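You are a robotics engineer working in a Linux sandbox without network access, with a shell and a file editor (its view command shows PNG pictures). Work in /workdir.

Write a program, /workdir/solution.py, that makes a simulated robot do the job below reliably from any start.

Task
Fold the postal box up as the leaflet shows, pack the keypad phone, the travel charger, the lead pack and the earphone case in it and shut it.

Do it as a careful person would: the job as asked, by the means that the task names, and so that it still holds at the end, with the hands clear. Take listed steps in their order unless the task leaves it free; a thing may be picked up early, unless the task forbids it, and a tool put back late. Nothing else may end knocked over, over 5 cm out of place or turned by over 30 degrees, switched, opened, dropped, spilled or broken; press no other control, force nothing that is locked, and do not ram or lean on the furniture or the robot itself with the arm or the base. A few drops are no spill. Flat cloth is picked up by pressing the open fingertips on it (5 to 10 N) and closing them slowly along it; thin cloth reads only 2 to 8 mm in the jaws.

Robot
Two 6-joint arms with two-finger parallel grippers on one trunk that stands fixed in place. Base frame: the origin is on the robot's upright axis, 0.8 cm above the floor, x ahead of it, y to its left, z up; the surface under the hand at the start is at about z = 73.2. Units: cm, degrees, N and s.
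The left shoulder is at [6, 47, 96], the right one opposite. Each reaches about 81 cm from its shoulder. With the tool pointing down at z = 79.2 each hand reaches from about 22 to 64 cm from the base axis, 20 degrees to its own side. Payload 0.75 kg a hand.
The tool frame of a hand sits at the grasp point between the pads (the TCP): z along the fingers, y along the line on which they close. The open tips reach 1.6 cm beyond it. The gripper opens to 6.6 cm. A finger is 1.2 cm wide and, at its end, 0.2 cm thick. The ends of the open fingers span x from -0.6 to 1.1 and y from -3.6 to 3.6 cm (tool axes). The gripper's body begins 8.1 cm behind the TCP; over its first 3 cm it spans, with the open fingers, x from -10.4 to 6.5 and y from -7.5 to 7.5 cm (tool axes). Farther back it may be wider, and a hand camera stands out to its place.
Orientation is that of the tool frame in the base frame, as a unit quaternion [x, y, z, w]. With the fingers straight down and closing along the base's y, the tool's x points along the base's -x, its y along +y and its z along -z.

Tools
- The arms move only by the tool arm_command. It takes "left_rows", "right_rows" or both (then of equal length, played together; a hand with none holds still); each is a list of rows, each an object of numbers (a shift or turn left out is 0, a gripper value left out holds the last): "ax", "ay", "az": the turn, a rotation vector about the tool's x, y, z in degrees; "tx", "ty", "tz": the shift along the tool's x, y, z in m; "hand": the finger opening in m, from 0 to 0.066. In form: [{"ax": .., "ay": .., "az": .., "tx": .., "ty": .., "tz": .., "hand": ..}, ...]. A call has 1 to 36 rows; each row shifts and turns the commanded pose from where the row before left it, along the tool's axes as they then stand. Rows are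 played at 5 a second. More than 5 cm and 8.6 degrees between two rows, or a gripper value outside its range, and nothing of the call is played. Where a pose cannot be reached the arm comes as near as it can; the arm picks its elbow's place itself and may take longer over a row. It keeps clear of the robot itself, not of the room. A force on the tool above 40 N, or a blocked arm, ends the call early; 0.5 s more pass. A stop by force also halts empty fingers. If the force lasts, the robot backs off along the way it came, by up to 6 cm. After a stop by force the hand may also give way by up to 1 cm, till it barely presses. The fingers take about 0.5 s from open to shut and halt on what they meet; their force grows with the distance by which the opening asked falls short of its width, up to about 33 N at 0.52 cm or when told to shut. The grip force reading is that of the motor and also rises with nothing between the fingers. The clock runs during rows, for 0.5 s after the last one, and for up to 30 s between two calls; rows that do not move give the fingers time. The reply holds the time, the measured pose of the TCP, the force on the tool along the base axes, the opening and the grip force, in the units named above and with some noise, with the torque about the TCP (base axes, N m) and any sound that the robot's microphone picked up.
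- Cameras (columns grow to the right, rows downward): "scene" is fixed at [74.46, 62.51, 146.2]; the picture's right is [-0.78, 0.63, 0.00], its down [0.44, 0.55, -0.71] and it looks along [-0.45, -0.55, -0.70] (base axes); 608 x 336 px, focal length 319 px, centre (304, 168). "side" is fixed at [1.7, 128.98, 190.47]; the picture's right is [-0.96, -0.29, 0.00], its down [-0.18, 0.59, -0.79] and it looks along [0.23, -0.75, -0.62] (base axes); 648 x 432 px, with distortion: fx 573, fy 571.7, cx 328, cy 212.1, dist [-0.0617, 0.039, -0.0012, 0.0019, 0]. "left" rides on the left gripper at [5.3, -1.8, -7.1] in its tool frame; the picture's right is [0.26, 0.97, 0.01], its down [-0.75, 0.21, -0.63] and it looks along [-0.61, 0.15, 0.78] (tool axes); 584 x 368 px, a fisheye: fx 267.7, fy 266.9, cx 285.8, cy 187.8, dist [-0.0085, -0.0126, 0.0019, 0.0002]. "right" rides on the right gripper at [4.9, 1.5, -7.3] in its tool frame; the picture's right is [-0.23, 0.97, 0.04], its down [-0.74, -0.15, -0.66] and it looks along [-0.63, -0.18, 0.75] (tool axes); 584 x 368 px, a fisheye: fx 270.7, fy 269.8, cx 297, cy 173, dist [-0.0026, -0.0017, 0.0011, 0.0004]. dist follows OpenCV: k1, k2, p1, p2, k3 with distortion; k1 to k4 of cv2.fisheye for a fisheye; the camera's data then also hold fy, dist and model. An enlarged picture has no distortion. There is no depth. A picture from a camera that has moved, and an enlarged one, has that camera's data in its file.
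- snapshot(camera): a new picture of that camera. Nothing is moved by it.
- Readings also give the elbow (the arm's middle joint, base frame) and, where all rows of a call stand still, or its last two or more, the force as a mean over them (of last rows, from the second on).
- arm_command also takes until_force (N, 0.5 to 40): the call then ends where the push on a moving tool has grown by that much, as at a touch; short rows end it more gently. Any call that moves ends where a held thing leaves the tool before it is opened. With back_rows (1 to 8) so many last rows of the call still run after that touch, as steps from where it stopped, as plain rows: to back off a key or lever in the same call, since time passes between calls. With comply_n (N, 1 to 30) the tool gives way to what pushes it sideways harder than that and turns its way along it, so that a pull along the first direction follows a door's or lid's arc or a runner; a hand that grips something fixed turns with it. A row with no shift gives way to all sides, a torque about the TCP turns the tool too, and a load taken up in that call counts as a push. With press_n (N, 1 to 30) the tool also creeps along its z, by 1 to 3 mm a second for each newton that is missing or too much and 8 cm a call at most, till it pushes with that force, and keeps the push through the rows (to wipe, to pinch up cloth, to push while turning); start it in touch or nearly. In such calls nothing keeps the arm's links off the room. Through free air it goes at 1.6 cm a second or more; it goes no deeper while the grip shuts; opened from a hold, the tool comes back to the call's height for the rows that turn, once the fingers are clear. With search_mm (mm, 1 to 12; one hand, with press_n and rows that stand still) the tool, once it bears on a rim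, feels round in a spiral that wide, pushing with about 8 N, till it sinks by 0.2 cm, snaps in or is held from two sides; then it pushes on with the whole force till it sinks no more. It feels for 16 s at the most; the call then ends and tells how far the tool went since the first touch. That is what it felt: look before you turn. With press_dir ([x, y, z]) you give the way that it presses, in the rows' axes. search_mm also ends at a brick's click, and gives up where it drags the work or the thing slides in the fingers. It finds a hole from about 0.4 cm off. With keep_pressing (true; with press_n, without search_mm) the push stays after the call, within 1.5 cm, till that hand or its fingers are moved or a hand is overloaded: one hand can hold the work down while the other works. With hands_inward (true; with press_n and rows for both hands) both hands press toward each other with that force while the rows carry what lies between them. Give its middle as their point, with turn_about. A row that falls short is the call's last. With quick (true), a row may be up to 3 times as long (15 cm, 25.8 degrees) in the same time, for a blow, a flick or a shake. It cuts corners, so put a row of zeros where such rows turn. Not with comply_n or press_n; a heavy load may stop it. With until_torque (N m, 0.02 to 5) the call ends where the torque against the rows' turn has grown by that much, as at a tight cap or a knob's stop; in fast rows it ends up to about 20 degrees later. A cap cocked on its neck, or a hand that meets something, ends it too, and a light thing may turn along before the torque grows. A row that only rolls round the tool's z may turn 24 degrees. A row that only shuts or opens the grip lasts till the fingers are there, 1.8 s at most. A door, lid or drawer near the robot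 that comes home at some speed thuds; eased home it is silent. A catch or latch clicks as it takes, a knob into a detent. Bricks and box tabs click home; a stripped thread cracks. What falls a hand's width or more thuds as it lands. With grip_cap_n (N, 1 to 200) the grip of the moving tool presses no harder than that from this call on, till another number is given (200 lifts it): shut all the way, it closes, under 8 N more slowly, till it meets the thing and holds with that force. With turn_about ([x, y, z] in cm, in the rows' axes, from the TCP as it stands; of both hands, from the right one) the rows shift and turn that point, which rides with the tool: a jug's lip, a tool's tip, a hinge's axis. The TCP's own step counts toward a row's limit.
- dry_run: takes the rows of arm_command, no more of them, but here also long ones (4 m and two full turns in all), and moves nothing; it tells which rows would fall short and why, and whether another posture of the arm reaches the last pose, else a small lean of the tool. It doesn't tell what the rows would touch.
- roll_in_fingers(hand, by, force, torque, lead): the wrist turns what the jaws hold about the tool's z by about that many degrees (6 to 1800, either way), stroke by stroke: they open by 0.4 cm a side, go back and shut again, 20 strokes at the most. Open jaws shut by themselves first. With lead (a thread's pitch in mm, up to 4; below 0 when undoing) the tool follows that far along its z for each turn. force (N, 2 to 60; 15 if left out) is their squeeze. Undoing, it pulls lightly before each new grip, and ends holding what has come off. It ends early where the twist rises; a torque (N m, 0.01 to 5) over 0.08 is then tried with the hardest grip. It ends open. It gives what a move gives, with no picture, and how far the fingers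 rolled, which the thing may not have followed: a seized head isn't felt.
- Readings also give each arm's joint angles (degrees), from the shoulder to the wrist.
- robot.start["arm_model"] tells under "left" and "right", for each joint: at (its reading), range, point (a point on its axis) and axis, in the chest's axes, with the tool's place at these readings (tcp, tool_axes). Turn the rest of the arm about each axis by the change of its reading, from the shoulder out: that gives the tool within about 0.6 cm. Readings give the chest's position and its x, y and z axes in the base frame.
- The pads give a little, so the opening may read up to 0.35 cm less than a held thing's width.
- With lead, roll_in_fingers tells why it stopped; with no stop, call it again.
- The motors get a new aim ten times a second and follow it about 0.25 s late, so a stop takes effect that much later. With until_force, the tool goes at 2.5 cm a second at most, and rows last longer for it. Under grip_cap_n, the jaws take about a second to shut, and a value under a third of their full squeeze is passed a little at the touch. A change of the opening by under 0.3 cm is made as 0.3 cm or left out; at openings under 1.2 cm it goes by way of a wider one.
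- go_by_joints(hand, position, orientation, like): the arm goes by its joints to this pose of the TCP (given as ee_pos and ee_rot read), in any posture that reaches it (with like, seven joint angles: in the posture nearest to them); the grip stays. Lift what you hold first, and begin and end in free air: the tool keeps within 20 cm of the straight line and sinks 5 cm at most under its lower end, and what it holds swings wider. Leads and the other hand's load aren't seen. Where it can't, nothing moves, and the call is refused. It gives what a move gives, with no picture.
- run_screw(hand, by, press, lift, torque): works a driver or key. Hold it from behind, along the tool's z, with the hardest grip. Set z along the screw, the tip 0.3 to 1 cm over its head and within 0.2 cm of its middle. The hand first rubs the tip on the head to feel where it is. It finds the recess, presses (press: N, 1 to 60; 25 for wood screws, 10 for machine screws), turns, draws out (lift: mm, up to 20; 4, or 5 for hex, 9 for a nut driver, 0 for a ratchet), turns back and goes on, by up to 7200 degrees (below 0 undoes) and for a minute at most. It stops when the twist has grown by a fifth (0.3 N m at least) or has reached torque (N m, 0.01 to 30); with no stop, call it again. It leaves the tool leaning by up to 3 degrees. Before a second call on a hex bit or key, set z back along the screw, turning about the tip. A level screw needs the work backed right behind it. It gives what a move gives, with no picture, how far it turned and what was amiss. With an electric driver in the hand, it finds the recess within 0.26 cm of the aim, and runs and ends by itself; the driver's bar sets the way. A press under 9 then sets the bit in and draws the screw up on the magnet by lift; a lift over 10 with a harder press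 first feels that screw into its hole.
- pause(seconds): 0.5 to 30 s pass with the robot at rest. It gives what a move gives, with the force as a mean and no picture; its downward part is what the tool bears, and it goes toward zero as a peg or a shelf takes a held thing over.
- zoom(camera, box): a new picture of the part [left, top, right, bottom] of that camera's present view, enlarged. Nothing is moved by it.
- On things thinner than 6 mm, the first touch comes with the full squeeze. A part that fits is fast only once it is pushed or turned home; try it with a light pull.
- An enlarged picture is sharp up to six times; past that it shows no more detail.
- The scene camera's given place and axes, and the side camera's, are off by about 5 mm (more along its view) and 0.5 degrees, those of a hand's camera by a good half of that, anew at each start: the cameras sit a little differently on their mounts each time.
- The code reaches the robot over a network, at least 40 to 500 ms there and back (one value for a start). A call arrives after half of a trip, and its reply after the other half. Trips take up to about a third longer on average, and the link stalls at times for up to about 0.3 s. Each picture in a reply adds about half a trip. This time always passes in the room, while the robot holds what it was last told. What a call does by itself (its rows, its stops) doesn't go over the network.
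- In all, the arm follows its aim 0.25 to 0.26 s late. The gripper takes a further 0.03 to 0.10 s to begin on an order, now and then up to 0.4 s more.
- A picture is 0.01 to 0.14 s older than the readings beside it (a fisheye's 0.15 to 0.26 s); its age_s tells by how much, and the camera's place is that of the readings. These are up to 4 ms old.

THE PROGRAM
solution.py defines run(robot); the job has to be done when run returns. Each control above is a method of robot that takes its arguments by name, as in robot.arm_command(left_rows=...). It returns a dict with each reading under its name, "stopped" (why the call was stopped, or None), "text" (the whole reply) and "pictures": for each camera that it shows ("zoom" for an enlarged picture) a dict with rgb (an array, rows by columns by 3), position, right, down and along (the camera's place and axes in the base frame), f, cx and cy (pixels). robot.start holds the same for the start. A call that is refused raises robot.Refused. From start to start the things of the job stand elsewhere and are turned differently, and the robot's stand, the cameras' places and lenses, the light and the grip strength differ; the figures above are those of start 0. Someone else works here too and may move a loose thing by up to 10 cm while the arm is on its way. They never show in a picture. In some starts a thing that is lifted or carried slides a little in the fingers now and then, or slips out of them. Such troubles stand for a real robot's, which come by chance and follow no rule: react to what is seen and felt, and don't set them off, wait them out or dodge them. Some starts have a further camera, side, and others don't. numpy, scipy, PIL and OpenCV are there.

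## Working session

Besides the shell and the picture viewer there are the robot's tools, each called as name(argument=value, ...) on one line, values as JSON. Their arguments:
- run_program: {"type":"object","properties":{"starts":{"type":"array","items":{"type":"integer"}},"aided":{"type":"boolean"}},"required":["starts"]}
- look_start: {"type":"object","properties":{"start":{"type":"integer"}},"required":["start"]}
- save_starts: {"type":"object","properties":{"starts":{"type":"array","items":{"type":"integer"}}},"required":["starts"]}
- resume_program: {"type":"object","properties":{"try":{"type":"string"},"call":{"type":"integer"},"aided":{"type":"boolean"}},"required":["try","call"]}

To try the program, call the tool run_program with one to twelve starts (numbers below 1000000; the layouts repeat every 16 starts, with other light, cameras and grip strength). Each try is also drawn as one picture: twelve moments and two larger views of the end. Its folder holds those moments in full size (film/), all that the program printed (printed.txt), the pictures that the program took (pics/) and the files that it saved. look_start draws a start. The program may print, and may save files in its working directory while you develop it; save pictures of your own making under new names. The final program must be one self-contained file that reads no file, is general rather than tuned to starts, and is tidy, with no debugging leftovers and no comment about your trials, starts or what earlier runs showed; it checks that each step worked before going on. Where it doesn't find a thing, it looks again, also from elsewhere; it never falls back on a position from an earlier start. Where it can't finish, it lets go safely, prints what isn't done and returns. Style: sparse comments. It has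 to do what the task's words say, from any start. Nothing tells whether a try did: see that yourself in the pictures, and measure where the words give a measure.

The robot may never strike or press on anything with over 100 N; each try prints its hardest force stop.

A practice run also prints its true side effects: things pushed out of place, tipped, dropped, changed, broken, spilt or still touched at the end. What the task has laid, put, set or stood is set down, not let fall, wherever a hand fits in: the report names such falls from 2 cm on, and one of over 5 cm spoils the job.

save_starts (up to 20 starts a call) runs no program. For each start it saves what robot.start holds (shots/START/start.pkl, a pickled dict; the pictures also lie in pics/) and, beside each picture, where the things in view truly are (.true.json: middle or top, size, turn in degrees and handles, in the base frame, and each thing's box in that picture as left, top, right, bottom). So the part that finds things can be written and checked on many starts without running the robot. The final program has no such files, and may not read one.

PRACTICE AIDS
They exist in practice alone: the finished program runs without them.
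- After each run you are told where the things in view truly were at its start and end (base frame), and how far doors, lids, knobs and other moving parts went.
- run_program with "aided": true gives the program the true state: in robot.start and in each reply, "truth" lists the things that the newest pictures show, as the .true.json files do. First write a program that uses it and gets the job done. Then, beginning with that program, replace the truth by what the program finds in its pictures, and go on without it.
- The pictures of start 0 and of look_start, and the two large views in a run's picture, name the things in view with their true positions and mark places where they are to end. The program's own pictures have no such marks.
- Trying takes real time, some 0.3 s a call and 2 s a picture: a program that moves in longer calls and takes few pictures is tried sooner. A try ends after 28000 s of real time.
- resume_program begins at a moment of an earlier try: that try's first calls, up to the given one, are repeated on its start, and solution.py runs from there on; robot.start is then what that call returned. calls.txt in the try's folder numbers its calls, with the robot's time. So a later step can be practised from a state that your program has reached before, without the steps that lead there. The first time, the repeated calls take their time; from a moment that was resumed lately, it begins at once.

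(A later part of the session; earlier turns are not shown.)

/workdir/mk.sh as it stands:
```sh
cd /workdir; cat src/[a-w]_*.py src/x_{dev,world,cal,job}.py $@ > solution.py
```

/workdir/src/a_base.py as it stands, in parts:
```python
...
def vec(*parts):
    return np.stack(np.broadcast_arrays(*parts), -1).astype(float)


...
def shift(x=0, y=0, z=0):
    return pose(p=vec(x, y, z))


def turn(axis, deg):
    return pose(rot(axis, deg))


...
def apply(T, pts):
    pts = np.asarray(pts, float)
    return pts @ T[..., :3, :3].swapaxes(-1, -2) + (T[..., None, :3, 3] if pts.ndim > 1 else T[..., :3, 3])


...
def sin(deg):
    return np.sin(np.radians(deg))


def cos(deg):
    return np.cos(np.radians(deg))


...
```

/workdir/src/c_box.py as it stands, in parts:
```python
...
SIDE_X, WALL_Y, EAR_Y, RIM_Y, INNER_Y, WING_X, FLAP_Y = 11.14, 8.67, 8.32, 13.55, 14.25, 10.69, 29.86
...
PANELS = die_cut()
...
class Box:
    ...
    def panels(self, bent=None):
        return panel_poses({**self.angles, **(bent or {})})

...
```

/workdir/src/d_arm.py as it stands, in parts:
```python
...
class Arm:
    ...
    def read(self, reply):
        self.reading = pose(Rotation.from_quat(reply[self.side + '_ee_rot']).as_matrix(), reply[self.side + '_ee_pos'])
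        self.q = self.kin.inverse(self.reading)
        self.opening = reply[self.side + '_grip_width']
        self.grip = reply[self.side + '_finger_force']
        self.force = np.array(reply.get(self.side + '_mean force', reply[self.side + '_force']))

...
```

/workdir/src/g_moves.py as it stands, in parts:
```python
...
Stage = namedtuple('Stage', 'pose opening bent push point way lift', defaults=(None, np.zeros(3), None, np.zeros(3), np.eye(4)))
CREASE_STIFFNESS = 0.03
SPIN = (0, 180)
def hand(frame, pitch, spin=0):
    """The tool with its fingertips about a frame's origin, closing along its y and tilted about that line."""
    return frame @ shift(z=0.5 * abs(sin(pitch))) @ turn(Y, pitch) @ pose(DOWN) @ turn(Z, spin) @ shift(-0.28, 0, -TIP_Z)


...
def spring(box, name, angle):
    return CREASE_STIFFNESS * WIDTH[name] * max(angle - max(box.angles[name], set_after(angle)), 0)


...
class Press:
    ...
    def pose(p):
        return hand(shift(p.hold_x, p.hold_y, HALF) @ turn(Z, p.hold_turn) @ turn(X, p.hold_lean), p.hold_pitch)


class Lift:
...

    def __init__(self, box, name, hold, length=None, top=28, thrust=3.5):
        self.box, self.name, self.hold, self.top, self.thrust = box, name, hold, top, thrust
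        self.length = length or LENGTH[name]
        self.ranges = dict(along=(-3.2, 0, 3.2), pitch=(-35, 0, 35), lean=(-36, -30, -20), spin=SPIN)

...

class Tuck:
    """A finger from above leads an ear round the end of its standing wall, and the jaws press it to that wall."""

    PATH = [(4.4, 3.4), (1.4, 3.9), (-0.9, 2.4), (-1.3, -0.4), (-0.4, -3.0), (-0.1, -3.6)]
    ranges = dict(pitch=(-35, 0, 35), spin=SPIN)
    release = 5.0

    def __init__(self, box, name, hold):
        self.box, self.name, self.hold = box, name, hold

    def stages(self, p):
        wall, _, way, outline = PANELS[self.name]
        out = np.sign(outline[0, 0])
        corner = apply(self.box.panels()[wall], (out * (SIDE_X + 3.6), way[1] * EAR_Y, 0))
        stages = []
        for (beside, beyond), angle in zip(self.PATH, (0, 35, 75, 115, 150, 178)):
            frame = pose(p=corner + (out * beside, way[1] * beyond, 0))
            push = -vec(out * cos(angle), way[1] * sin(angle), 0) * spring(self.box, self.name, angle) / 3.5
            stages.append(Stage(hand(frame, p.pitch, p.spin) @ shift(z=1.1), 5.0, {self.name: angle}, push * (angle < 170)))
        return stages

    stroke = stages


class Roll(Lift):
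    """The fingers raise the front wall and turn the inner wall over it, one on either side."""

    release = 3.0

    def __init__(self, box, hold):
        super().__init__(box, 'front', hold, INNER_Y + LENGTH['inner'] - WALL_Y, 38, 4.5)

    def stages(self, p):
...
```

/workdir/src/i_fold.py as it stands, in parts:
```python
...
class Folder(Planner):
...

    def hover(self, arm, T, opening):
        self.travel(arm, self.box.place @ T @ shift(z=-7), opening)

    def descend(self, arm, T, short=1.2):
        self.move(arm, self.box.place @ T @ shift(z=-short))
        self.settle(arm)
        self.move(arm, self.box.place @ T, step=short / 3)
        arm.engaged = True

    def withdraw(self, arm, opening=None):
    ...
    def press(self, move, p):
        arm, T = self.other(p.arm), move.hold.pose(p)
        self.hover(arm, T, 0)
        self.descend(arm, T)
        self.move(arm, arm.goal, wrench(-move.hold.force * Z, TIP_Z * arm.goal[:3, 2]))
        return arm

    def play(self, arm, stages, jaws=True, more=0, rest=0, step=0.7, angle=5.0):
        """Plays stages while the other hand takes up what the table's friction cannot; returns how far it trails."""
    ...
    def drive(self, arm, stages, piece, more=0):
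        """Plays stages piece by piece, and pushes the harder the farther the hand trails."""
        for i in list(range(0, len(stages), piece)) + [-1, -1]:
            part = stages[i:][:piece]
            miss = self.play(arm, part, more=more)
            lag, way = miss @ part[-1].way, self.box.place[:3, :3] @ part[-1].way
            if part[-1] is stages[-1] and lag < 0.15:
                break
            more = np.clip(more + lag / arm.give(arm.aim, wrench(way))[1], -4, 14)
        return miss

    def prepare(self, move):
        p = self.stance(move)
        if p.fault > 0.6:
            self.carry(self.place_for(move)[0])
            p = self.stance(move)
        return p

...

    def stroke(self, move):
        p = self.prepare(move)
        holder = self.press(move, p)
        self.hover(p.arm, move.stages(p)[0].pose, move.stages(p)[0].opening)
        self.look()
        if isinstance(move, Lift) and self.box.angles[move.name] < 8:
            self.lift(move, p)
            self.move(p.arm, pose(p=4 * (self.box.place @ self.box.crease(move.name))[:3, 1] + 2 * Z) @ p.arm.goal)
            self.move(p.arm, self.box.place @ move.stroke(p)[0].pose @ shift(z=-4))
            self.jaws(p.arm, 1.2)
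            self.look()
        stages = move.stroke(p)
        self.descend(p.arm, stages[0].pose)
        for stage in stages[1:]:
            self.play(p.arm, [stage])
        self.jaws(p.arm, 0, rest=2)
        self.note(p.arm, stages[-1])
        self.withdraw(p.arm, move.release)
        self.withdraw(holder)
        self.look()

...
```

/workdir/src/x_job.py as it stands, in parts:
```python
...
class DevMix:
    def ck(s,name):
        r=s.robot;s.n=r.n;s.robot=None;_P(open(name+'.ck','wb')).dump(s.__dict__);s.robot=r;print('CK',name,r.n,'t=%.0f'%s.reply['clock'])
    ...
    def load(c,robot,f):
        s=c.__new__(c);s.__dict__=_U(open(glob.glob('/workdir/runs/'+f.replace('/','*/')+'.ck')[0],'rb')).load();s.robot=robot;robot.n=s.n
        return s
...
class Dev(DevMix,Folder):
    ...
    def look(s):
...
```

View /workdir/runs/035_start6/film.png

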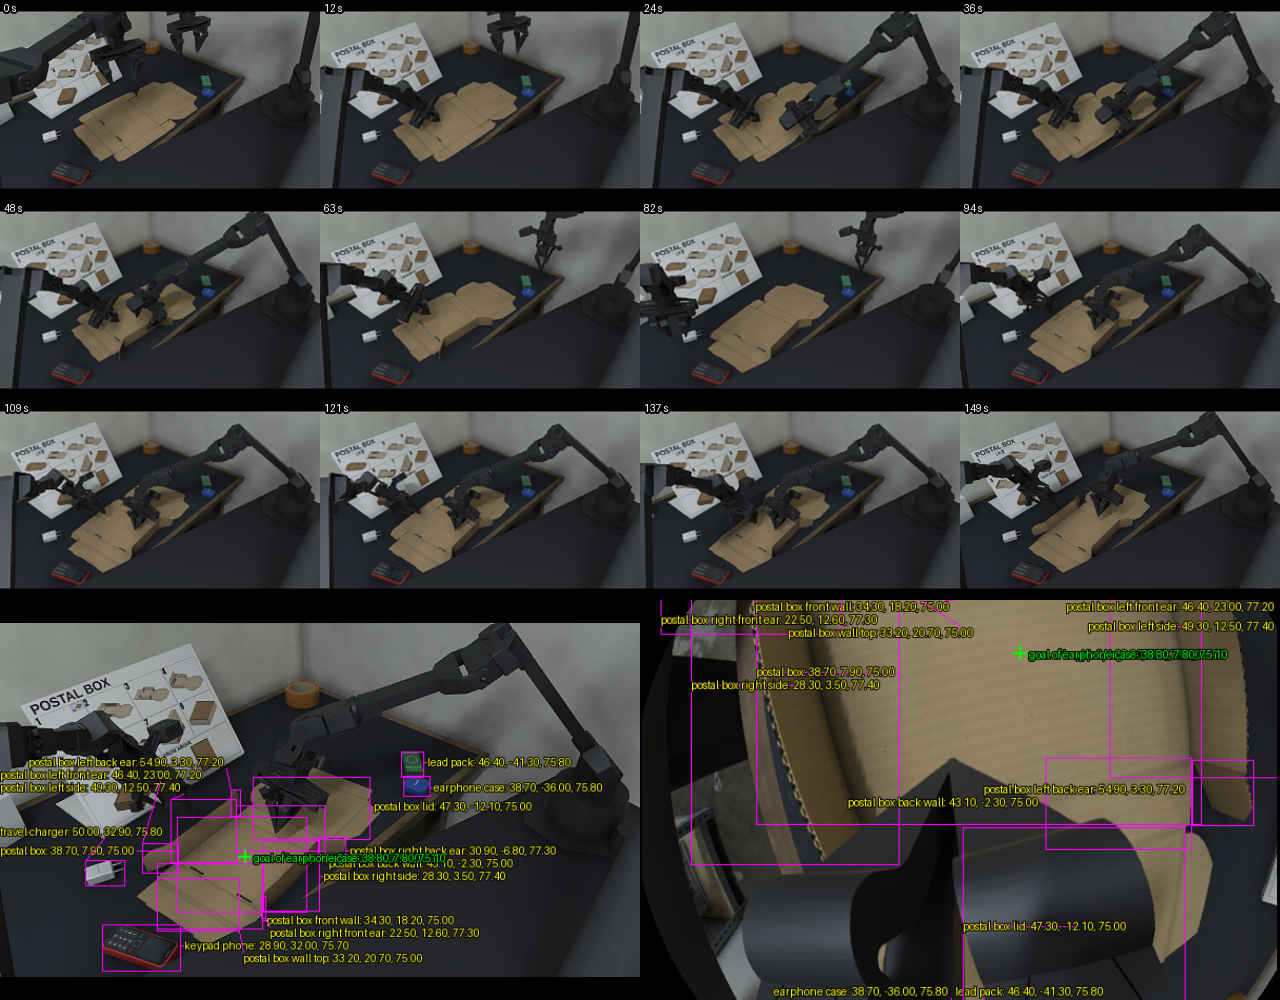

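```bash
cd /workdir && cat > ed.py <<'EOF'
def sub(f,a,b):
    f='/workdir/src/'+f; s=open(f).read(); assert s.count(a)==1,(f,s.count(a),a); open(f,'w').write(s.replace(a,b))
def between(f,a,b,new):
    f='/workdir/src/'+f; s=open(f).read(); i=s.index(a); j=s.index(b,i+1) if b else len(s); open(f,'w').write(s[:i]+new+s[j:])
EOF
python - <<'EOF'
from ed import *
between('g_moves.py','class Tuck:','class Roll(','''class Tuck:
    """A finger from above leads an ear round the end of its standing wall, and the jaws press it to that wall."""

    ranges = dict(pitch=(-35, 0, 35), lean=(-12, 0, 12), spin=SPIN)
    release = 5.6

    def __init__(self, box, name, hold):
        self.box, self.name, self.hold = box, name, hold

    def stroke(self, p, count=12):
        wall, _, way, outline = PANELS[self.name]
        out = np.sign(outline[0, 0])
        corner = apply(self.box.panels()[wall], (out * (SIDE_X + 3.9), way[1] * EAR_Y, 0))
        stages = []
        for angle in np.linspace(min(self.box.angles[self.name], 60) - 35, 138, count):
            frame = pose(p=corner + (out * (self.release / 2 - 4 * sin(angle)), way[1] * 4 * cos(angle), 0))
            onward = -vec(out * cos(angle), way[1] * sin(angle), 0)
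            stages.append(Stage(hand(frame @ turn(Z, 90) @ turn(X, p.lean), p.pitch, p.spin) @ shift(z=1.1), self.release,
                                {self.name: angle + 30}, onward * spring(self.box, self.name, angle + 15) / 4, way=onward))
        return stages

    def stages(self, p):
        return self.stroke(p, 4)


''')
sub('g_moves.py','CREASE_STIFFNESS = 0.03','CREASE_STIFFNESS = 0.02')
sub('g_moves.py','thrust=3.5','thrust=5.0')
sub('i_fold.py','''        for stage in stages[1:]:
            self.play(p.arm, [stage])
''','''        for i in range(1, len(stages), self.PIECE):
            self.play(p.arm, stages[i:i + self.PIECE])
''')
sub('i_fold.py','''    def hover(''','''    PIECE = 4

    def hover(''')
EOF
cat > /tmp/m.py <<'EOF'
def main(robot):
    J=Dev.load(robot,'035/b')
    for n in ('front ear+','back ear+','front ear-','back ear-'):
        J.stroke(Tuck(J.box,n,base));J.ck(n[0]+n[-1])
EOF
bash mk.sh /tmp/m.py
```

```text
(no output)
```

resume_program(try="035_start6", call=87, aided=true)

```text
start 6: the program ran to its end; ended at 198 s after 25 calls; force stops 1, the hardest at 40 N; side effects: post box is still touched; post box right front ear is still touched; picture: runs/036_start6/film.png
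truly, at the start (base frame, cm): postal box middle [42.6, 4.8, 75.0], turned -170.0 degrees; keypad phone middle [28.9, 32.0, 75.7], turned 128.0 degrees; postal box inside top [42.6, 4.6, 75.1], turned -170.0 degrees; travel charger middle [50.0, 32.9, 75.8], turned 174.0 degrees; lead pack middle [46.4, -41.3, 75.8], turned -123.0 degrees; earphone case middle [38.7, -36.0, 75.8], turned -59.0 degrees; postal box right front ear middle [27.2, 13.6, 75.0], turned to -0.0 degrees (shut 90.0, open 0.0); postal box right lid wing middle [33.9, -19.1, 75.0], turned to 0.0 degrees (shut 90.0, open 0.0); postal box right side middle [29.1, 2.5, 75.0], turned to 0.0 degrees (shut 90.0, open 0.0); postal box right back ear middle [31.0, -8.4, 75.0], turned to 0.0 degrees (shut 90.0, open 0.0); postal box front wall middle [40.7, 15.7, 75.0], turned to -0.0 degrees (shut 90.0, open 0.0); postal box wall top middle [40.2, 18.5, 75.0], turned to -0.0 degrees (shut 90.0, open 0.0); postal box lid middle [46.2, -16.6, 75.0], turned to 0.0 degrees (shut 90.0, open 0.0); postal box inner wall middle [39.7, 21.2, 75.0], turned to -0.0 degrees (shut 90.0, open 0.0); postal box back wall middle [44.4, -6.2, 75.0], turned to -0.0 degrees (shut 90.0, open 0.0); postal box lid flap middle [48.0, -26.6, 75.0], turned to 0.0 degrees (shut 90.0, open 0.0)
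truly, at the end (base frame, cm): postal box middle [46.1, -5.4, 75.0], turned -172.0 degrees; keypad phone middle [28.9, 32.0, 75.7], turned 128.0 degrees; postal box inside top [46.1, -5.5, 75.1], turned -172.0 degrees; travel charger middle [50.0, 32.9, 75.8], turned 174.0 degrees; lead pack middle [46.9, -43.4, 75.8], turned -107.0 degrees; earphone case middle [37.0, -38.4, 75.8], turned -65.0 degrees; postal box right front ear middle [35.4, 4.0, 77.3], turned to 35.1 degrees (shut 90.0, open 0.0); postal box back wall middle [47.6, -16.4, 75.0], turned to 0.1 degrees (shut 90.0, open 0.0); postal box right side middle [35.2, -6.8, 77.4], turned to 93.5 degrees (shut 90.0, open 0.0); postal box left side middle [57.5, -3.8, 77.4], turned to 80.9 degrees (shut 90.0, open 0.0); postal box front wall middle [44.6, 5.7, 75.0], turned to -0.2 degrees (shut 90.0, open 0.0); postal box wall top middle [44.2, 8.4, 75.0], turned to 0.5 degrees (shut 90.0, open 0.0); postal box inner wall middle [43.8, 11.1, 75.0], turned to 0.0 degrees (shut 90.0, open 0.0); postal box right back ear middle [34.9, -17.5, 77.5], turned to -37.5 degrees (shut 90.0, open 0.0); postal box left back ear middle [60.4, -14.2, 77.2], turned to -32.1 degrees (shut 90.0, open 0.0); postal box left front ear middle [57.5, 7.1, 77.2], turned to -30.1 degrees (shut 90.0, open 0.0)
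truly, parts that move: postal box right front ear turns from 90 (shut) to 0 (open) degrees: -0 at the start, -77.1 to 35.1 on the way, 35.1 at the end; postal box right lid wing turns from 90 (shut) to 0 (open) degrees: 0 at the start, 0 to 0 on the way, 0 at the end; postal box right side turns from 90 (shut) to 0 (open) degrees: 0 at the start, 0 to 160.9 on the way, 93.5 at the end; postal box right back ear turns from 90 (shut) to 0 (open) degrees: 0 at the start, -77.1 to 0 on the way, -37.5 at the end; postal box front wall turns from 90 (shut) to 0 (open) degrees: -0 at the start, -0.2 to 0.1 on the way, -0.2 at the end; postal box wall top turns from 90 (shut) to 0 (open) degrees: -0 at the start, -0 to 0.5 on the way, 0.5 at the end; postal box lid turns from 90 (shut) to 0 (open) degrees: 0 at the start, 0 to 0 on the way, 0 at the end; postal box inner wall turns from 90 (shut) to 0 (open) degrees: -0 at the start, -0 to -0 on the way, 0 at the end
 plan Tuck front ear+ pitch=34.0 lean=-12.0 spin=0.0 hx=-5.3 hy=1.6 hturn=35.5 hlean=-3.3 hpitch=-12.0 fault=4.3 score=4.6 right
 plan Carry  along=0.0 pitch=-0.0 spin=0.0 fault=0.0 score=0.0 right
 plan Carry  along=-4.6 pitch=-44.9 spin=0.0 fault=0.0 score=0.3 left
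  look [  38.7    7.9 -156.8] side+=86 side-=81 front ear-=-30 front ear+=-38 back ear+=-38 back ear-=-32
     e [ 0.1 -0.2  0.3] w 0.18 m0.0  box [  5.9 -11.4   0. ] -14 0 
  look [  44.6   -3.5 -170.6] side+=86 front ear+=-38 back ear+=-38 front ear-=-30 side-=81
 plan Tuck front ear+ pitch=-3.7 lean=1.2 spin=0.0 hx=0.3 hy=1.5 hturn=72.0 hlean=-4.4 hpitch=10.3 fault=0.0 score=0.0 left
  look [  44.6   -3.5 -170.7] front ear+=-38 side+=86 side-=81 back ear+=-38 back ear-=-32 front ear-=-30
    front ear+ 34/13 e [0.1 0.1 0.1] w 5.57 m0.0  box [ 0. -0.  0.] 0 0 
Traceback (most recent call last):
  File "solution.py", line 939, in stroke
    self.play(p.arm, stages[i:i + self.PIECE])
    ~~~~~~~~~^^^^^^^^^^^^^^^^^^^^^^^^^^^^^^^^^
  File "solution.py", line 861, in play
    self.send(tracks, rest)
    ~~~~~~~~~^^^^^^^^^^^^^^
  File "solution.py", line 499, in send
    raise Failed('a move ended early: ' + trouble)
<run_path>.Failed: a move ended early: stopped in row 8 (left hand): the force on the tool passed its limit at 40 N (the readings are from after the stop); the commanded pose is now the measured one
```

```bash
cd /workdir && ls runs/036*/film runs/036*/pics | head -40; cat mont.py lg.py; python lg.py 036 23 26 | cut -c1-400
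```

```text
runs/036_start6/film:
00_0s.png
01_12s.png
02_30s.png
03_42s.png
04_63s.png
05_75s.png
06_94s.png
07_109s.png
08_129s.png
09_145s.png
10_179s.png
11_198s.png

runs/036_start6/pics:
110_zoom.json
110_zoom.png
113_zoom.json
113_zoom.png
123_zoom.json
123_zoom.png
132_zoom.json
132_zoom.png
import sys
from PIL import Image, ImageDraw
def mont(files,out,cols=3,w=None,labels=True):
    ims=[Image.open(f).convert('RGB') for f in files]
    if w: ims=[i.resize((w,int(i.height*w/i.width)),Image.LANCZOS) for i in ims]
    W=max(i.width for i in ims);H=max(i.height for i in ims)
    rows=(len(ims)+cols-1)//cols
    m=Image.new('RGB',(W*cols,H*rows))
    d=ImageDraw.Draw(m)
    for k,i in enumerate(ims):
        m.paste(i,(W*(k%cols),H*(k//cols)))
        if labels: d.text((W*(k%cols)+3,H*(k//cols)+3),files[k].split('/')[-1],fill=(255,255,0))
    m.save(out)
if __name__=='__main__':
    mont(sys.argv[4:],sys.argv[1],int(sys.argv[2]),int(sys.argv[3]) or None)
import pickle,numpy as np,sys,glob
L=pickle.load(open(glob.glob(f'/workdir/runs/{sys.argv[1]}*/log.pkl')[0],'rb'))
a,b=int(sys.argv[2]),int(sys.argv[3])
for i,(n,kw,r) in list(enumerate(L))[a:b]:
    if 'right_force' in r: print(i,[k[0]+str(len(v)) for k,v in kw.items() if 'rows' in k],'L',r['left_ee_pos'],r['left_force'],'R',r['right_ee_pos'],r['right_force'],[ (t['centre'],t['yaw']) for t in r.get('truth',[]) if t['name']=='postal box'])
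23 ['l4'] L [25.3, 2.6, 79.4] [0.0, 0.4, 3.4] R [44.52, -5.56, 76.54] [0.5, 2.8, 28.9] [([44.6, -3.5, 75.0], -171.0)]
24 ['l8', 'r8'] L [28.65, 5.92, 79.42] [-5.6, 8.8, 2.4] R [44.51, -5.57, 76.54] [-0.5, 2.1, 29.4] [([44.6, -3.5, 75.0], -171.0)]
25 ['l8', 'r8'] L [31.92, 4.09, 79.43] [0.8, -2.3, 1.8] R [45.78, -7.38, 76.58] [-3.7, -3.8, 2.1] [([46.1, -5.4, 75.0], -172.0)]
```

View /workdir/runs/036_start6/film.png

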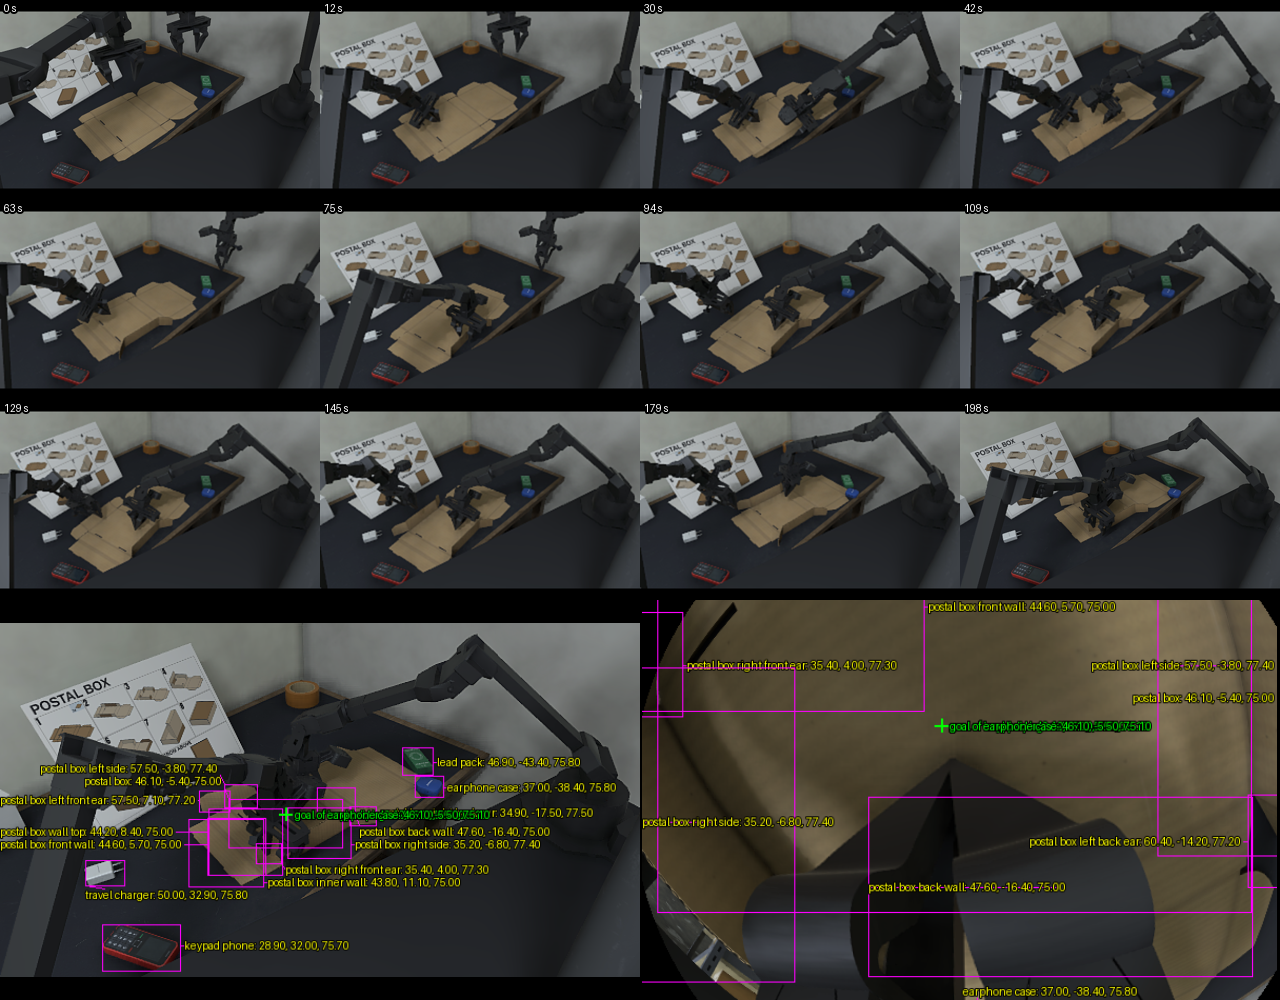

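```bash
cd /workdir && python - <<'EOF'
from ed import *
between('g_moves.py','class Tuck:','class Roll(','''class Tuck:
    """A fingertip leads an ear round the end of its wall, low down: pushed higher up, the wall tips and the ear digs in."""

    ranges = dict(pitch=(14, 25, 42), last_lean=(10, 22, 28), spin=SPIN)

    def __init__(self, box, name, hold, to):
        self.box, self.name, self.hold, self.to = box, name, hold, to

    def stage(self, p, angle):
        _, _, way, outline = PANELS[self.name]
        out, end = np.sign(outline[0, 0]), way[1]
        along, onward = vec(-out * sin(angle), end * cos(angle), 0), -vec(out * cos(angle), end * sin(angle), 0)
        tip = vec(out * SIDE_X, end * EAR_Y, 1.6) + 4.4 * along - (0.2 + 0.45 * abs(sin(angle))) * onward
        opening, lean = np.interp(angle, (60, 130), (5.5, 2.0)), np.interp(angle, (90, 150), (0, 1)) * p.last_lean
        frame = pose(p=tip) @ turn(Z, 90) @ turn(X, -out * lean) @ shift(y=out * opening / 2)
        return Stage(hand(frame, end * p.pitch, p.spin), opening, {self.name: max(angle + 10, self.box.angles[self.name])},
                     onward * spring(self.box, self.name, angle) / 4.4, tip, onward)

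    def stroke(self, p, count=16):
        return [self.stage(p, angle) for angle in np.linspace(self.box.angles[self.name] - 30, self.to, count)]

    def stages(self, p):
        return self.stroke(p, 3) + [self.stage(p, 120)]


''')
sub('i_fold.py','''    def stroke(self, move):''','''    def tuck(self, name, to, hold):
        move = Tuck(self.box, name, hold, to)
        p = self.prepare(move)
        holder = self.press(move, p)
        self.hover(p.arm, move.stroke(p)[0].pose, 5.5)
        self.look()
        stages = move.stroke(p)
        self.descend(p.arm, stages[0].pose)
        self.drive(p.arm, stages[1:], 3)
        self.play(p.arm, [move.stage(p, angle)._replace(push=np.zeros(3)) for angle in (140, 110, 80)], step=1.5)
        self.withdraw(p.arm)
        self.withdraw(holder)
        self.look()

    def stroke(self, move):''')
sub('i_fold.py','more + lag / arm','more + 0.7 * lag / arm')
EOF
cat > /tmp/m.py <<'EOF'
def main(robot):
    J=Dev.load(robot,'035/b')
    for n in ('front ear+','back ear+','front ear-','back ear-'):
        J.tuck(n,168,base);J.ck(n[0]+n[-1])
EOF
bash mk.sh /tmp/m.py
```

```text
(no output)
```

resume_program(try="035_start6", call=87, aided=true)

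```text
start 6: the program ran to its end; ended at 360 s after 114 calls; force stops 0; side effects: none; picture: runs/037_start6/film.png
truly, at the start (base frame, cm): postal box middle [42.6, 4.8, 75.0], turned -170.0 degrees; keypad phone middle [28.9, 32.0, 75.7], turned 128.0 degrees; postal box inside top [42.6, 4.6, 75.1], turned -170.0 degrees; travel charger middle [50.0, 32.9, 75.8], turned 174.0 degrees; lead pack middle [46.4, -41.3, 75.8], turned -123.0 degrees; earphone case middle [38.7, -36.0, 75.8], turned -59.0 degrees; postal box right front ear middle [27.2, 13.6, 75.0], turned to -0.0 degrees (shut 90.0, open 0.0); postal box right lid wing middle [33.9, -19.1, 75.0], turned to 0.0 degrees (shut 90.0, open 0.0); postal box right side middle [29.1, 2.5, 75.0], turned to 0.0 degrees (shut 90.0, open 0.0); postal box right back ear middle [31.0, -8.4, 75.0], turned to 0.0 degrees (shut 90.0, open 0.0); postal box front wall middle [40.7, 15.7, 75.0], turned to -0.0 degrees (shut 90.0, open 0.0); postal box wall top middle [40.2, 18.5, 75.0], turned to -0.0 degrees (shut 90.0, open 0.0); postal box lid middle [46.2, -16.6, 75.0], turned to 0.0 degrees (shut 90.0, open 0.0); postal box inner wall middle [39.7, 21.2, 75.0], turned to -0.0 degrees (shut 90.0, open 0.0); postal box back wall middle [44.4, -6.2, 75.0], turned to -0.0 degrees (shut 90.0, open 0.0); postal box lid flap middle [48.0, -26.6, 75.0], turned to 0.0 degrees (shut 90.0, open 0.0)
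truly, at the end (base frame, cm): postal box middle [45.3, -2.9, 75.0], turned -178.0 degrees; keypad phone middle [28.9, 32.0, 75.7], turned 128.0 degrees; postal box inside top [45.3, -3.1, 75.1], turned -178.0 degrees; travel charger middle [50.0, 32.9, 75.8], turned 174.0 degrees; lead pack middle [46.6, -42.1, 75.8], turned -118.0 degrees; earphone case middle [34.6, -37.5, 75.8], turned -47.0 degrees; postal box right front ear middle [36.2, 5.1, 78.0], turned to 88.9 degrees (shut 90.0, open 0.0); postal box left back ear middle [55.0, -11.3, 78.2], turned to 80.8 degrees (shut 90.0, open 0.0); postal box right side middle [33.7, -3.4, 77.4], turned to 77.9 degrees (shut 90.0, open 0.0); postal box back wall middle [45.8, -14.0, 75.0], turned to 0.0 degrees (shut 90.0, open 0.0); postal box lid middle [46.2, -24.6, 75.0], turned to -0.0 degrees (shut 90.0, open 0.0); postal box right back ear middle [36.7, -11.7, 78.0], turned to 86.8 degrees (shut 90.0, open 0.0); postal box front wall middle [44.9, 8.2, 75.0], turned to 0.1 degrees (shut 90.0, open 0.0); postal box left lid wing middle [58.8, -24.4, 75.0], turned to 0.0 degrees (shut 90.0, open 0.0); postal box wall top middle [44.8, 11.0, 75.0], turned to 0.0 degrees (shut 90.0, open 0.0); postal box left front ear middle [54.1, 6.1, 78.2], turned to 84.4 degrees (shut 90.0, open 0.0)
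truly, parts that move: postal box right front ear turns from 90 (shut) to 0 (open) degrees: -0 at the start, -37.5 to 172 on the way, 88.9 at the end; postal box right lid wing turns from 90 (shut) to 0 (open) degrees: 0 at the start, 0 to 0 on the way, 0 at the end; postal box right side turns from 90 (shut) to 0 (open) degrees: 0 at the start, 0 to 86.7 on the way, 77.9 at the end; postal box right back ear turns from 90 (shut) to 0 (open) degrees: 0 at the start, -37.6 to 168.7 on the way, 86.8 at the end; postal box front wall turns from 90 (shut) to 0 (open) degrees: -0 at the start, -0 to 0.1 on the way, 0.1 at the end; postal box wall top turns from 90 (shut) to 0 (open) degrees: -0 at the start, -0 to -0 on the way, 0 at the end; postal box lid turns from 90 (shut) to 0 (open) degrees: 0 at the start, 0 to 0 on the way, -0 at the end; postal box inner wall turns from 90 (shut) to 0 (open) degrees: -0 at the start, -0 to -0 on the way, -0 at the end
.6  box [-0.   0.1  0. ] 0 0 
    back ear+ 131/128 e [ 0.3 -0.5  0. ] w 2.45 m0.0  box [-0.   0.1  0. ] 0 0 
    back ear+ 178/169 e [ 0.3 -0.1 -0.4] w 2.04 m-0.5  box [-0.   0.1  0. ] 0 0 
    back ear+ 90/88 e [ 0.   0.1 -0.2] w 4.54 m0.0  box [-0.   0.1  0. ] 0 0 
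  look [  46.5   -3.2 -170.9] back ear+=87 front ear+=89 side+=78 side-=81
CK b+ 143 t=254
 plan Tuck front ear- pitch=22.3 last_lean=19.9 spin=0.0 hx=3.6 hy=2.9 hturn=-1.9 hlean=-8.2 hpitch=2.6 fault=0.2 score=0.2 left
  look [  46.5   -3.2 -170.9] back ear+=87 front ear-=-30 side+=78 front ear+=89 side-=81 back ear-=-32
    front ear- -4/-10 e [-0.3 -0.2 -0.2] w 5.49 m0.0  box [-0.1  0.   0. ] 0 0 
    front ear- 41/37 e [ 0.3  0.3 -0.1] w 5.5 m0.3  box [-0.1  0.   0. ] 0 0 
    front ear- 87/76 e [0.1 0.1 0.3] w 4.7 m-0.0  box [-0.1  0.   0. ] 0 0 
    front ear- 132/119 e [-0.   0.1  0.4] w 2.4 m-0.2  box [-0.1  0.   0. ] 0 0 
    front ear- 178/165 e [-0.3 -0.2  0.3] w 1.99 m-0.6  box [-0.1  0.   0. ] 0 0 
    front ear- 90/85 e [-0.3 -0.2 -0.2] w 4.49 m0.0  box [-0.1  0.   0. ] 0 0 
  look [  46.4   -3.3 -171. ] back ear+=87 front ear-=84 side+=78 front ear+=89 side-=81 back ear-=-32
CK f- 167 t=300
 plan Tuck back ear- pitch=37.9 last_lean=20.9 spin=0.0 hx=1.6 hy=-0.9 hturn=-11.5 hlean=6.2 hpitch=12.4 fault=7.1 score=7.2 right
 plan Carry  along=-0.0 pitch=-0.0 spin=0.0 fault=0.0 score=0.0 right
 plan Carry  along=-4.8 pitch=-45.0 spin=180.0 fault=2.5 score=2.8 left
  look [  46.4   -3.3 -171. ] side+=78 front ear-=84 front ear+=89 back ear+=87 side-=81
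     e [-0.3  0.1  0.2] w 0.18 m0.0  box [-1.   0.4  0. ] -7 0 
  look [  45.4   -2.9 -177.6] side+=78 front ear-=84 front ear+=89 back ear+=87 side-=81
 plan Tuck back ear- pitch=31.0 last_lean=21.4 spin=0.0 hx=3.2 hy=-1.2 hturn=-12.1 hlean=4.7 hpitch=3.8 fault=0.0 score=0.1 right
  look [  45.4   -2.9 -177.6] back ear-=-32 side+=78 front ear+=89 back ear+=87 front ear-=84 side-=81
    back ear- -6/-8 e [0.1 0.1 0.5] w 5.49 m0.0  box [0. 0. 0.] 0 0 
    back ear- 40/33 e [0.1 0.4 0.6] w 5.49 m-0.2  box [-0.1  0.   0. ] 0 0 
    back ear- 86/77 e [0.2 0.2 0.8] w 4.7 m-0.1  box [-0.1  0.   0. ] 0 0 
    back ear- 132/119 e [0.1 0.3 0.8] w 2.39 m0.0  box [-0.1  0.   0. ] 0 0 
    back ear- 178/159 e [-0.6  0.9  1.2] w 1.99 m0.5  box [-0.1  0.   0. ] 0 0 
    back ear- 90/81 e [-0.   0.5  0.9] w 4.49 m0.0  box [-0.1  0.   0. ] 0 0 
  look [  45.3   -2.9 -177.7] front ear+=89 back ear-=81 side+=78 back ear+=87 front ear-=84
CK b- 201 t=360
```

```bash
cd /workdir; head -30 runs/037*/printed.txt | cut -c1-140
```

```text
 plan Tuck front ear+ pitch=14.0 last_lean=22.2 spin=0.0 hx=1.9 hy=3.5 hturn=143.0 hlean=24.0 hpitch=22.2 fault=2.3 score=2.6 left
 plan Carry  along=0.0 pitch=-0.0 spin=0.0 fault=0.0 score=0.0 right
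 plan Carry  along=-4.6 pitch=-44.9 spin=0.0 fault=1.5 score=1.7 left
  look [  38.7    7.9 -156.8] side+=86 side-=81 front ear-=-30 front ear+=-38 back ear+=-38 back ear-=-32
     e [ 0.3 -0.4  0.3] w 0.18 m0.0  box [  7.9 -11.1   0. ] -14 0 
  look [  46.6   -3.2 -170.8] side+=86 front ear+=-38 back ear+=-38 front ear-=-30 side-=81
 plan Tuck front ear+ pitch=29.3 last_lean=19.5 spin=180.0 hx=0.2 hy=1.8 hturn=75.2 hlean=-7.4 hpitch=9.5 fault=0.0 score=0.1 left
  look [  46.6   -3.2 -170.8] front ear+=-38 side+=86 side-=81 back ear+=-38 back ear-=-32 front ear-=-30
    front ear+ -10/-18 e [ 0.1  0.  -0. ] w 5.48 m0.0  box [ 0.  -0.1  0. ] 0 0 
    front ear+ 37/27 e [-0. -0. -0.] w 5.49 m0.1  box [ 0.  -0.1  0. ] 0 0 
    front ear+ 84/72 e [-0.1 -0.1  0. ] w 4.8 m0.1  box [ 0.  -0.1  0. ] 0 0 
    front ear+ 131/120 e [ 0.3 -0.  -0. ] w 2.49 m0.2  box [ 0.  -0.1  0. ] 0 0 
    front ear+ 178/172 e [ 0.6  0.1 -0. ] w 1.98 m0.0  box [ 0.  -0.1  0. ] 0 0 
    front ear+ 90/89 e [ 0.  -0.1 -0.3] w 4.49 m0.0  box [ 0.  -0.1  0. ] 0 0 
  look [  46.6   -3.3 -170.9] front ear+=89 side-=81 side+=82 back ear-=-32 back ear+=-38 front ear-=-30
CK f+ 120 t=214
 plan Tuck back ear+ pitch=27.8 last_lean=20.9 spin=0.0 hx=0.7 hy=-1.8 hturn=-74.2 hlean=4.8 hpitch=17.6 fault=0.0 score=0.1 right
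  look [  46.5   -3.2 -170.9] back ear+=-38 front ear+=89 side+=82 side-=81 front ear-=-30
    back ear+ -10/-17 e [0.3 0.  0. ] w 5.54 m0.0  box [-0.   0.1  0. ] 0 0 
    back ear+ 37/31 e [ 0.1 -0.1  0.1] w 5.55 m0.4  box [-0.   0.1  0. ] 0 0 
    back ear+ 84/83 e [ 0.2 -0.5  0.1] w 4.85 m0.6  box [-0.   0.1  0. ] 0 0 
    back ear+ 131/128 e [ 0.3 -0.5  0. ] w 2.45 m0.0  box [-0.   0.1  0. ] 0 0 
    back ear+ 178/169 e [ 0.3 -0.1 -0.4] w 2.04 m-0.5  box [-0.   0.1  0. ] 0 0 
    back ear+ 90/88 e [ 0.   0.1 -0.2] w 4.54 m0.0  box [-0.   0.1  0. ] 0 0 
  look [  46.5   -3.2 -170.9] back ear+=87 front ear+=89 side+=78 side-=81
CK b+ 143 t=254
 plan Tuck front ear- pitch=22.3 last_lean=19.9 spin=0.0 hx=3.6 hy=2.9 hturn=-1.9 hlean=-8.2 hpitch=2.6 fault=0.2 score=0.2 left
  look [  46.5   -3.2 -170.9] back ear+=87 front ear-=-30 side+=78 front ear+=89 side-=81 back ear-=-32
    front ear- -4/-10 e [-0.3 -0.2 -0.2] w 5.49 m0.0  box [-0.1  0.   0. ] 0 0 
    front ear- 41/37 e [ 0.3  0.3 -0.1] w 5.5 m0.3  box [-0.1  0.   0. ] 0 0 
```

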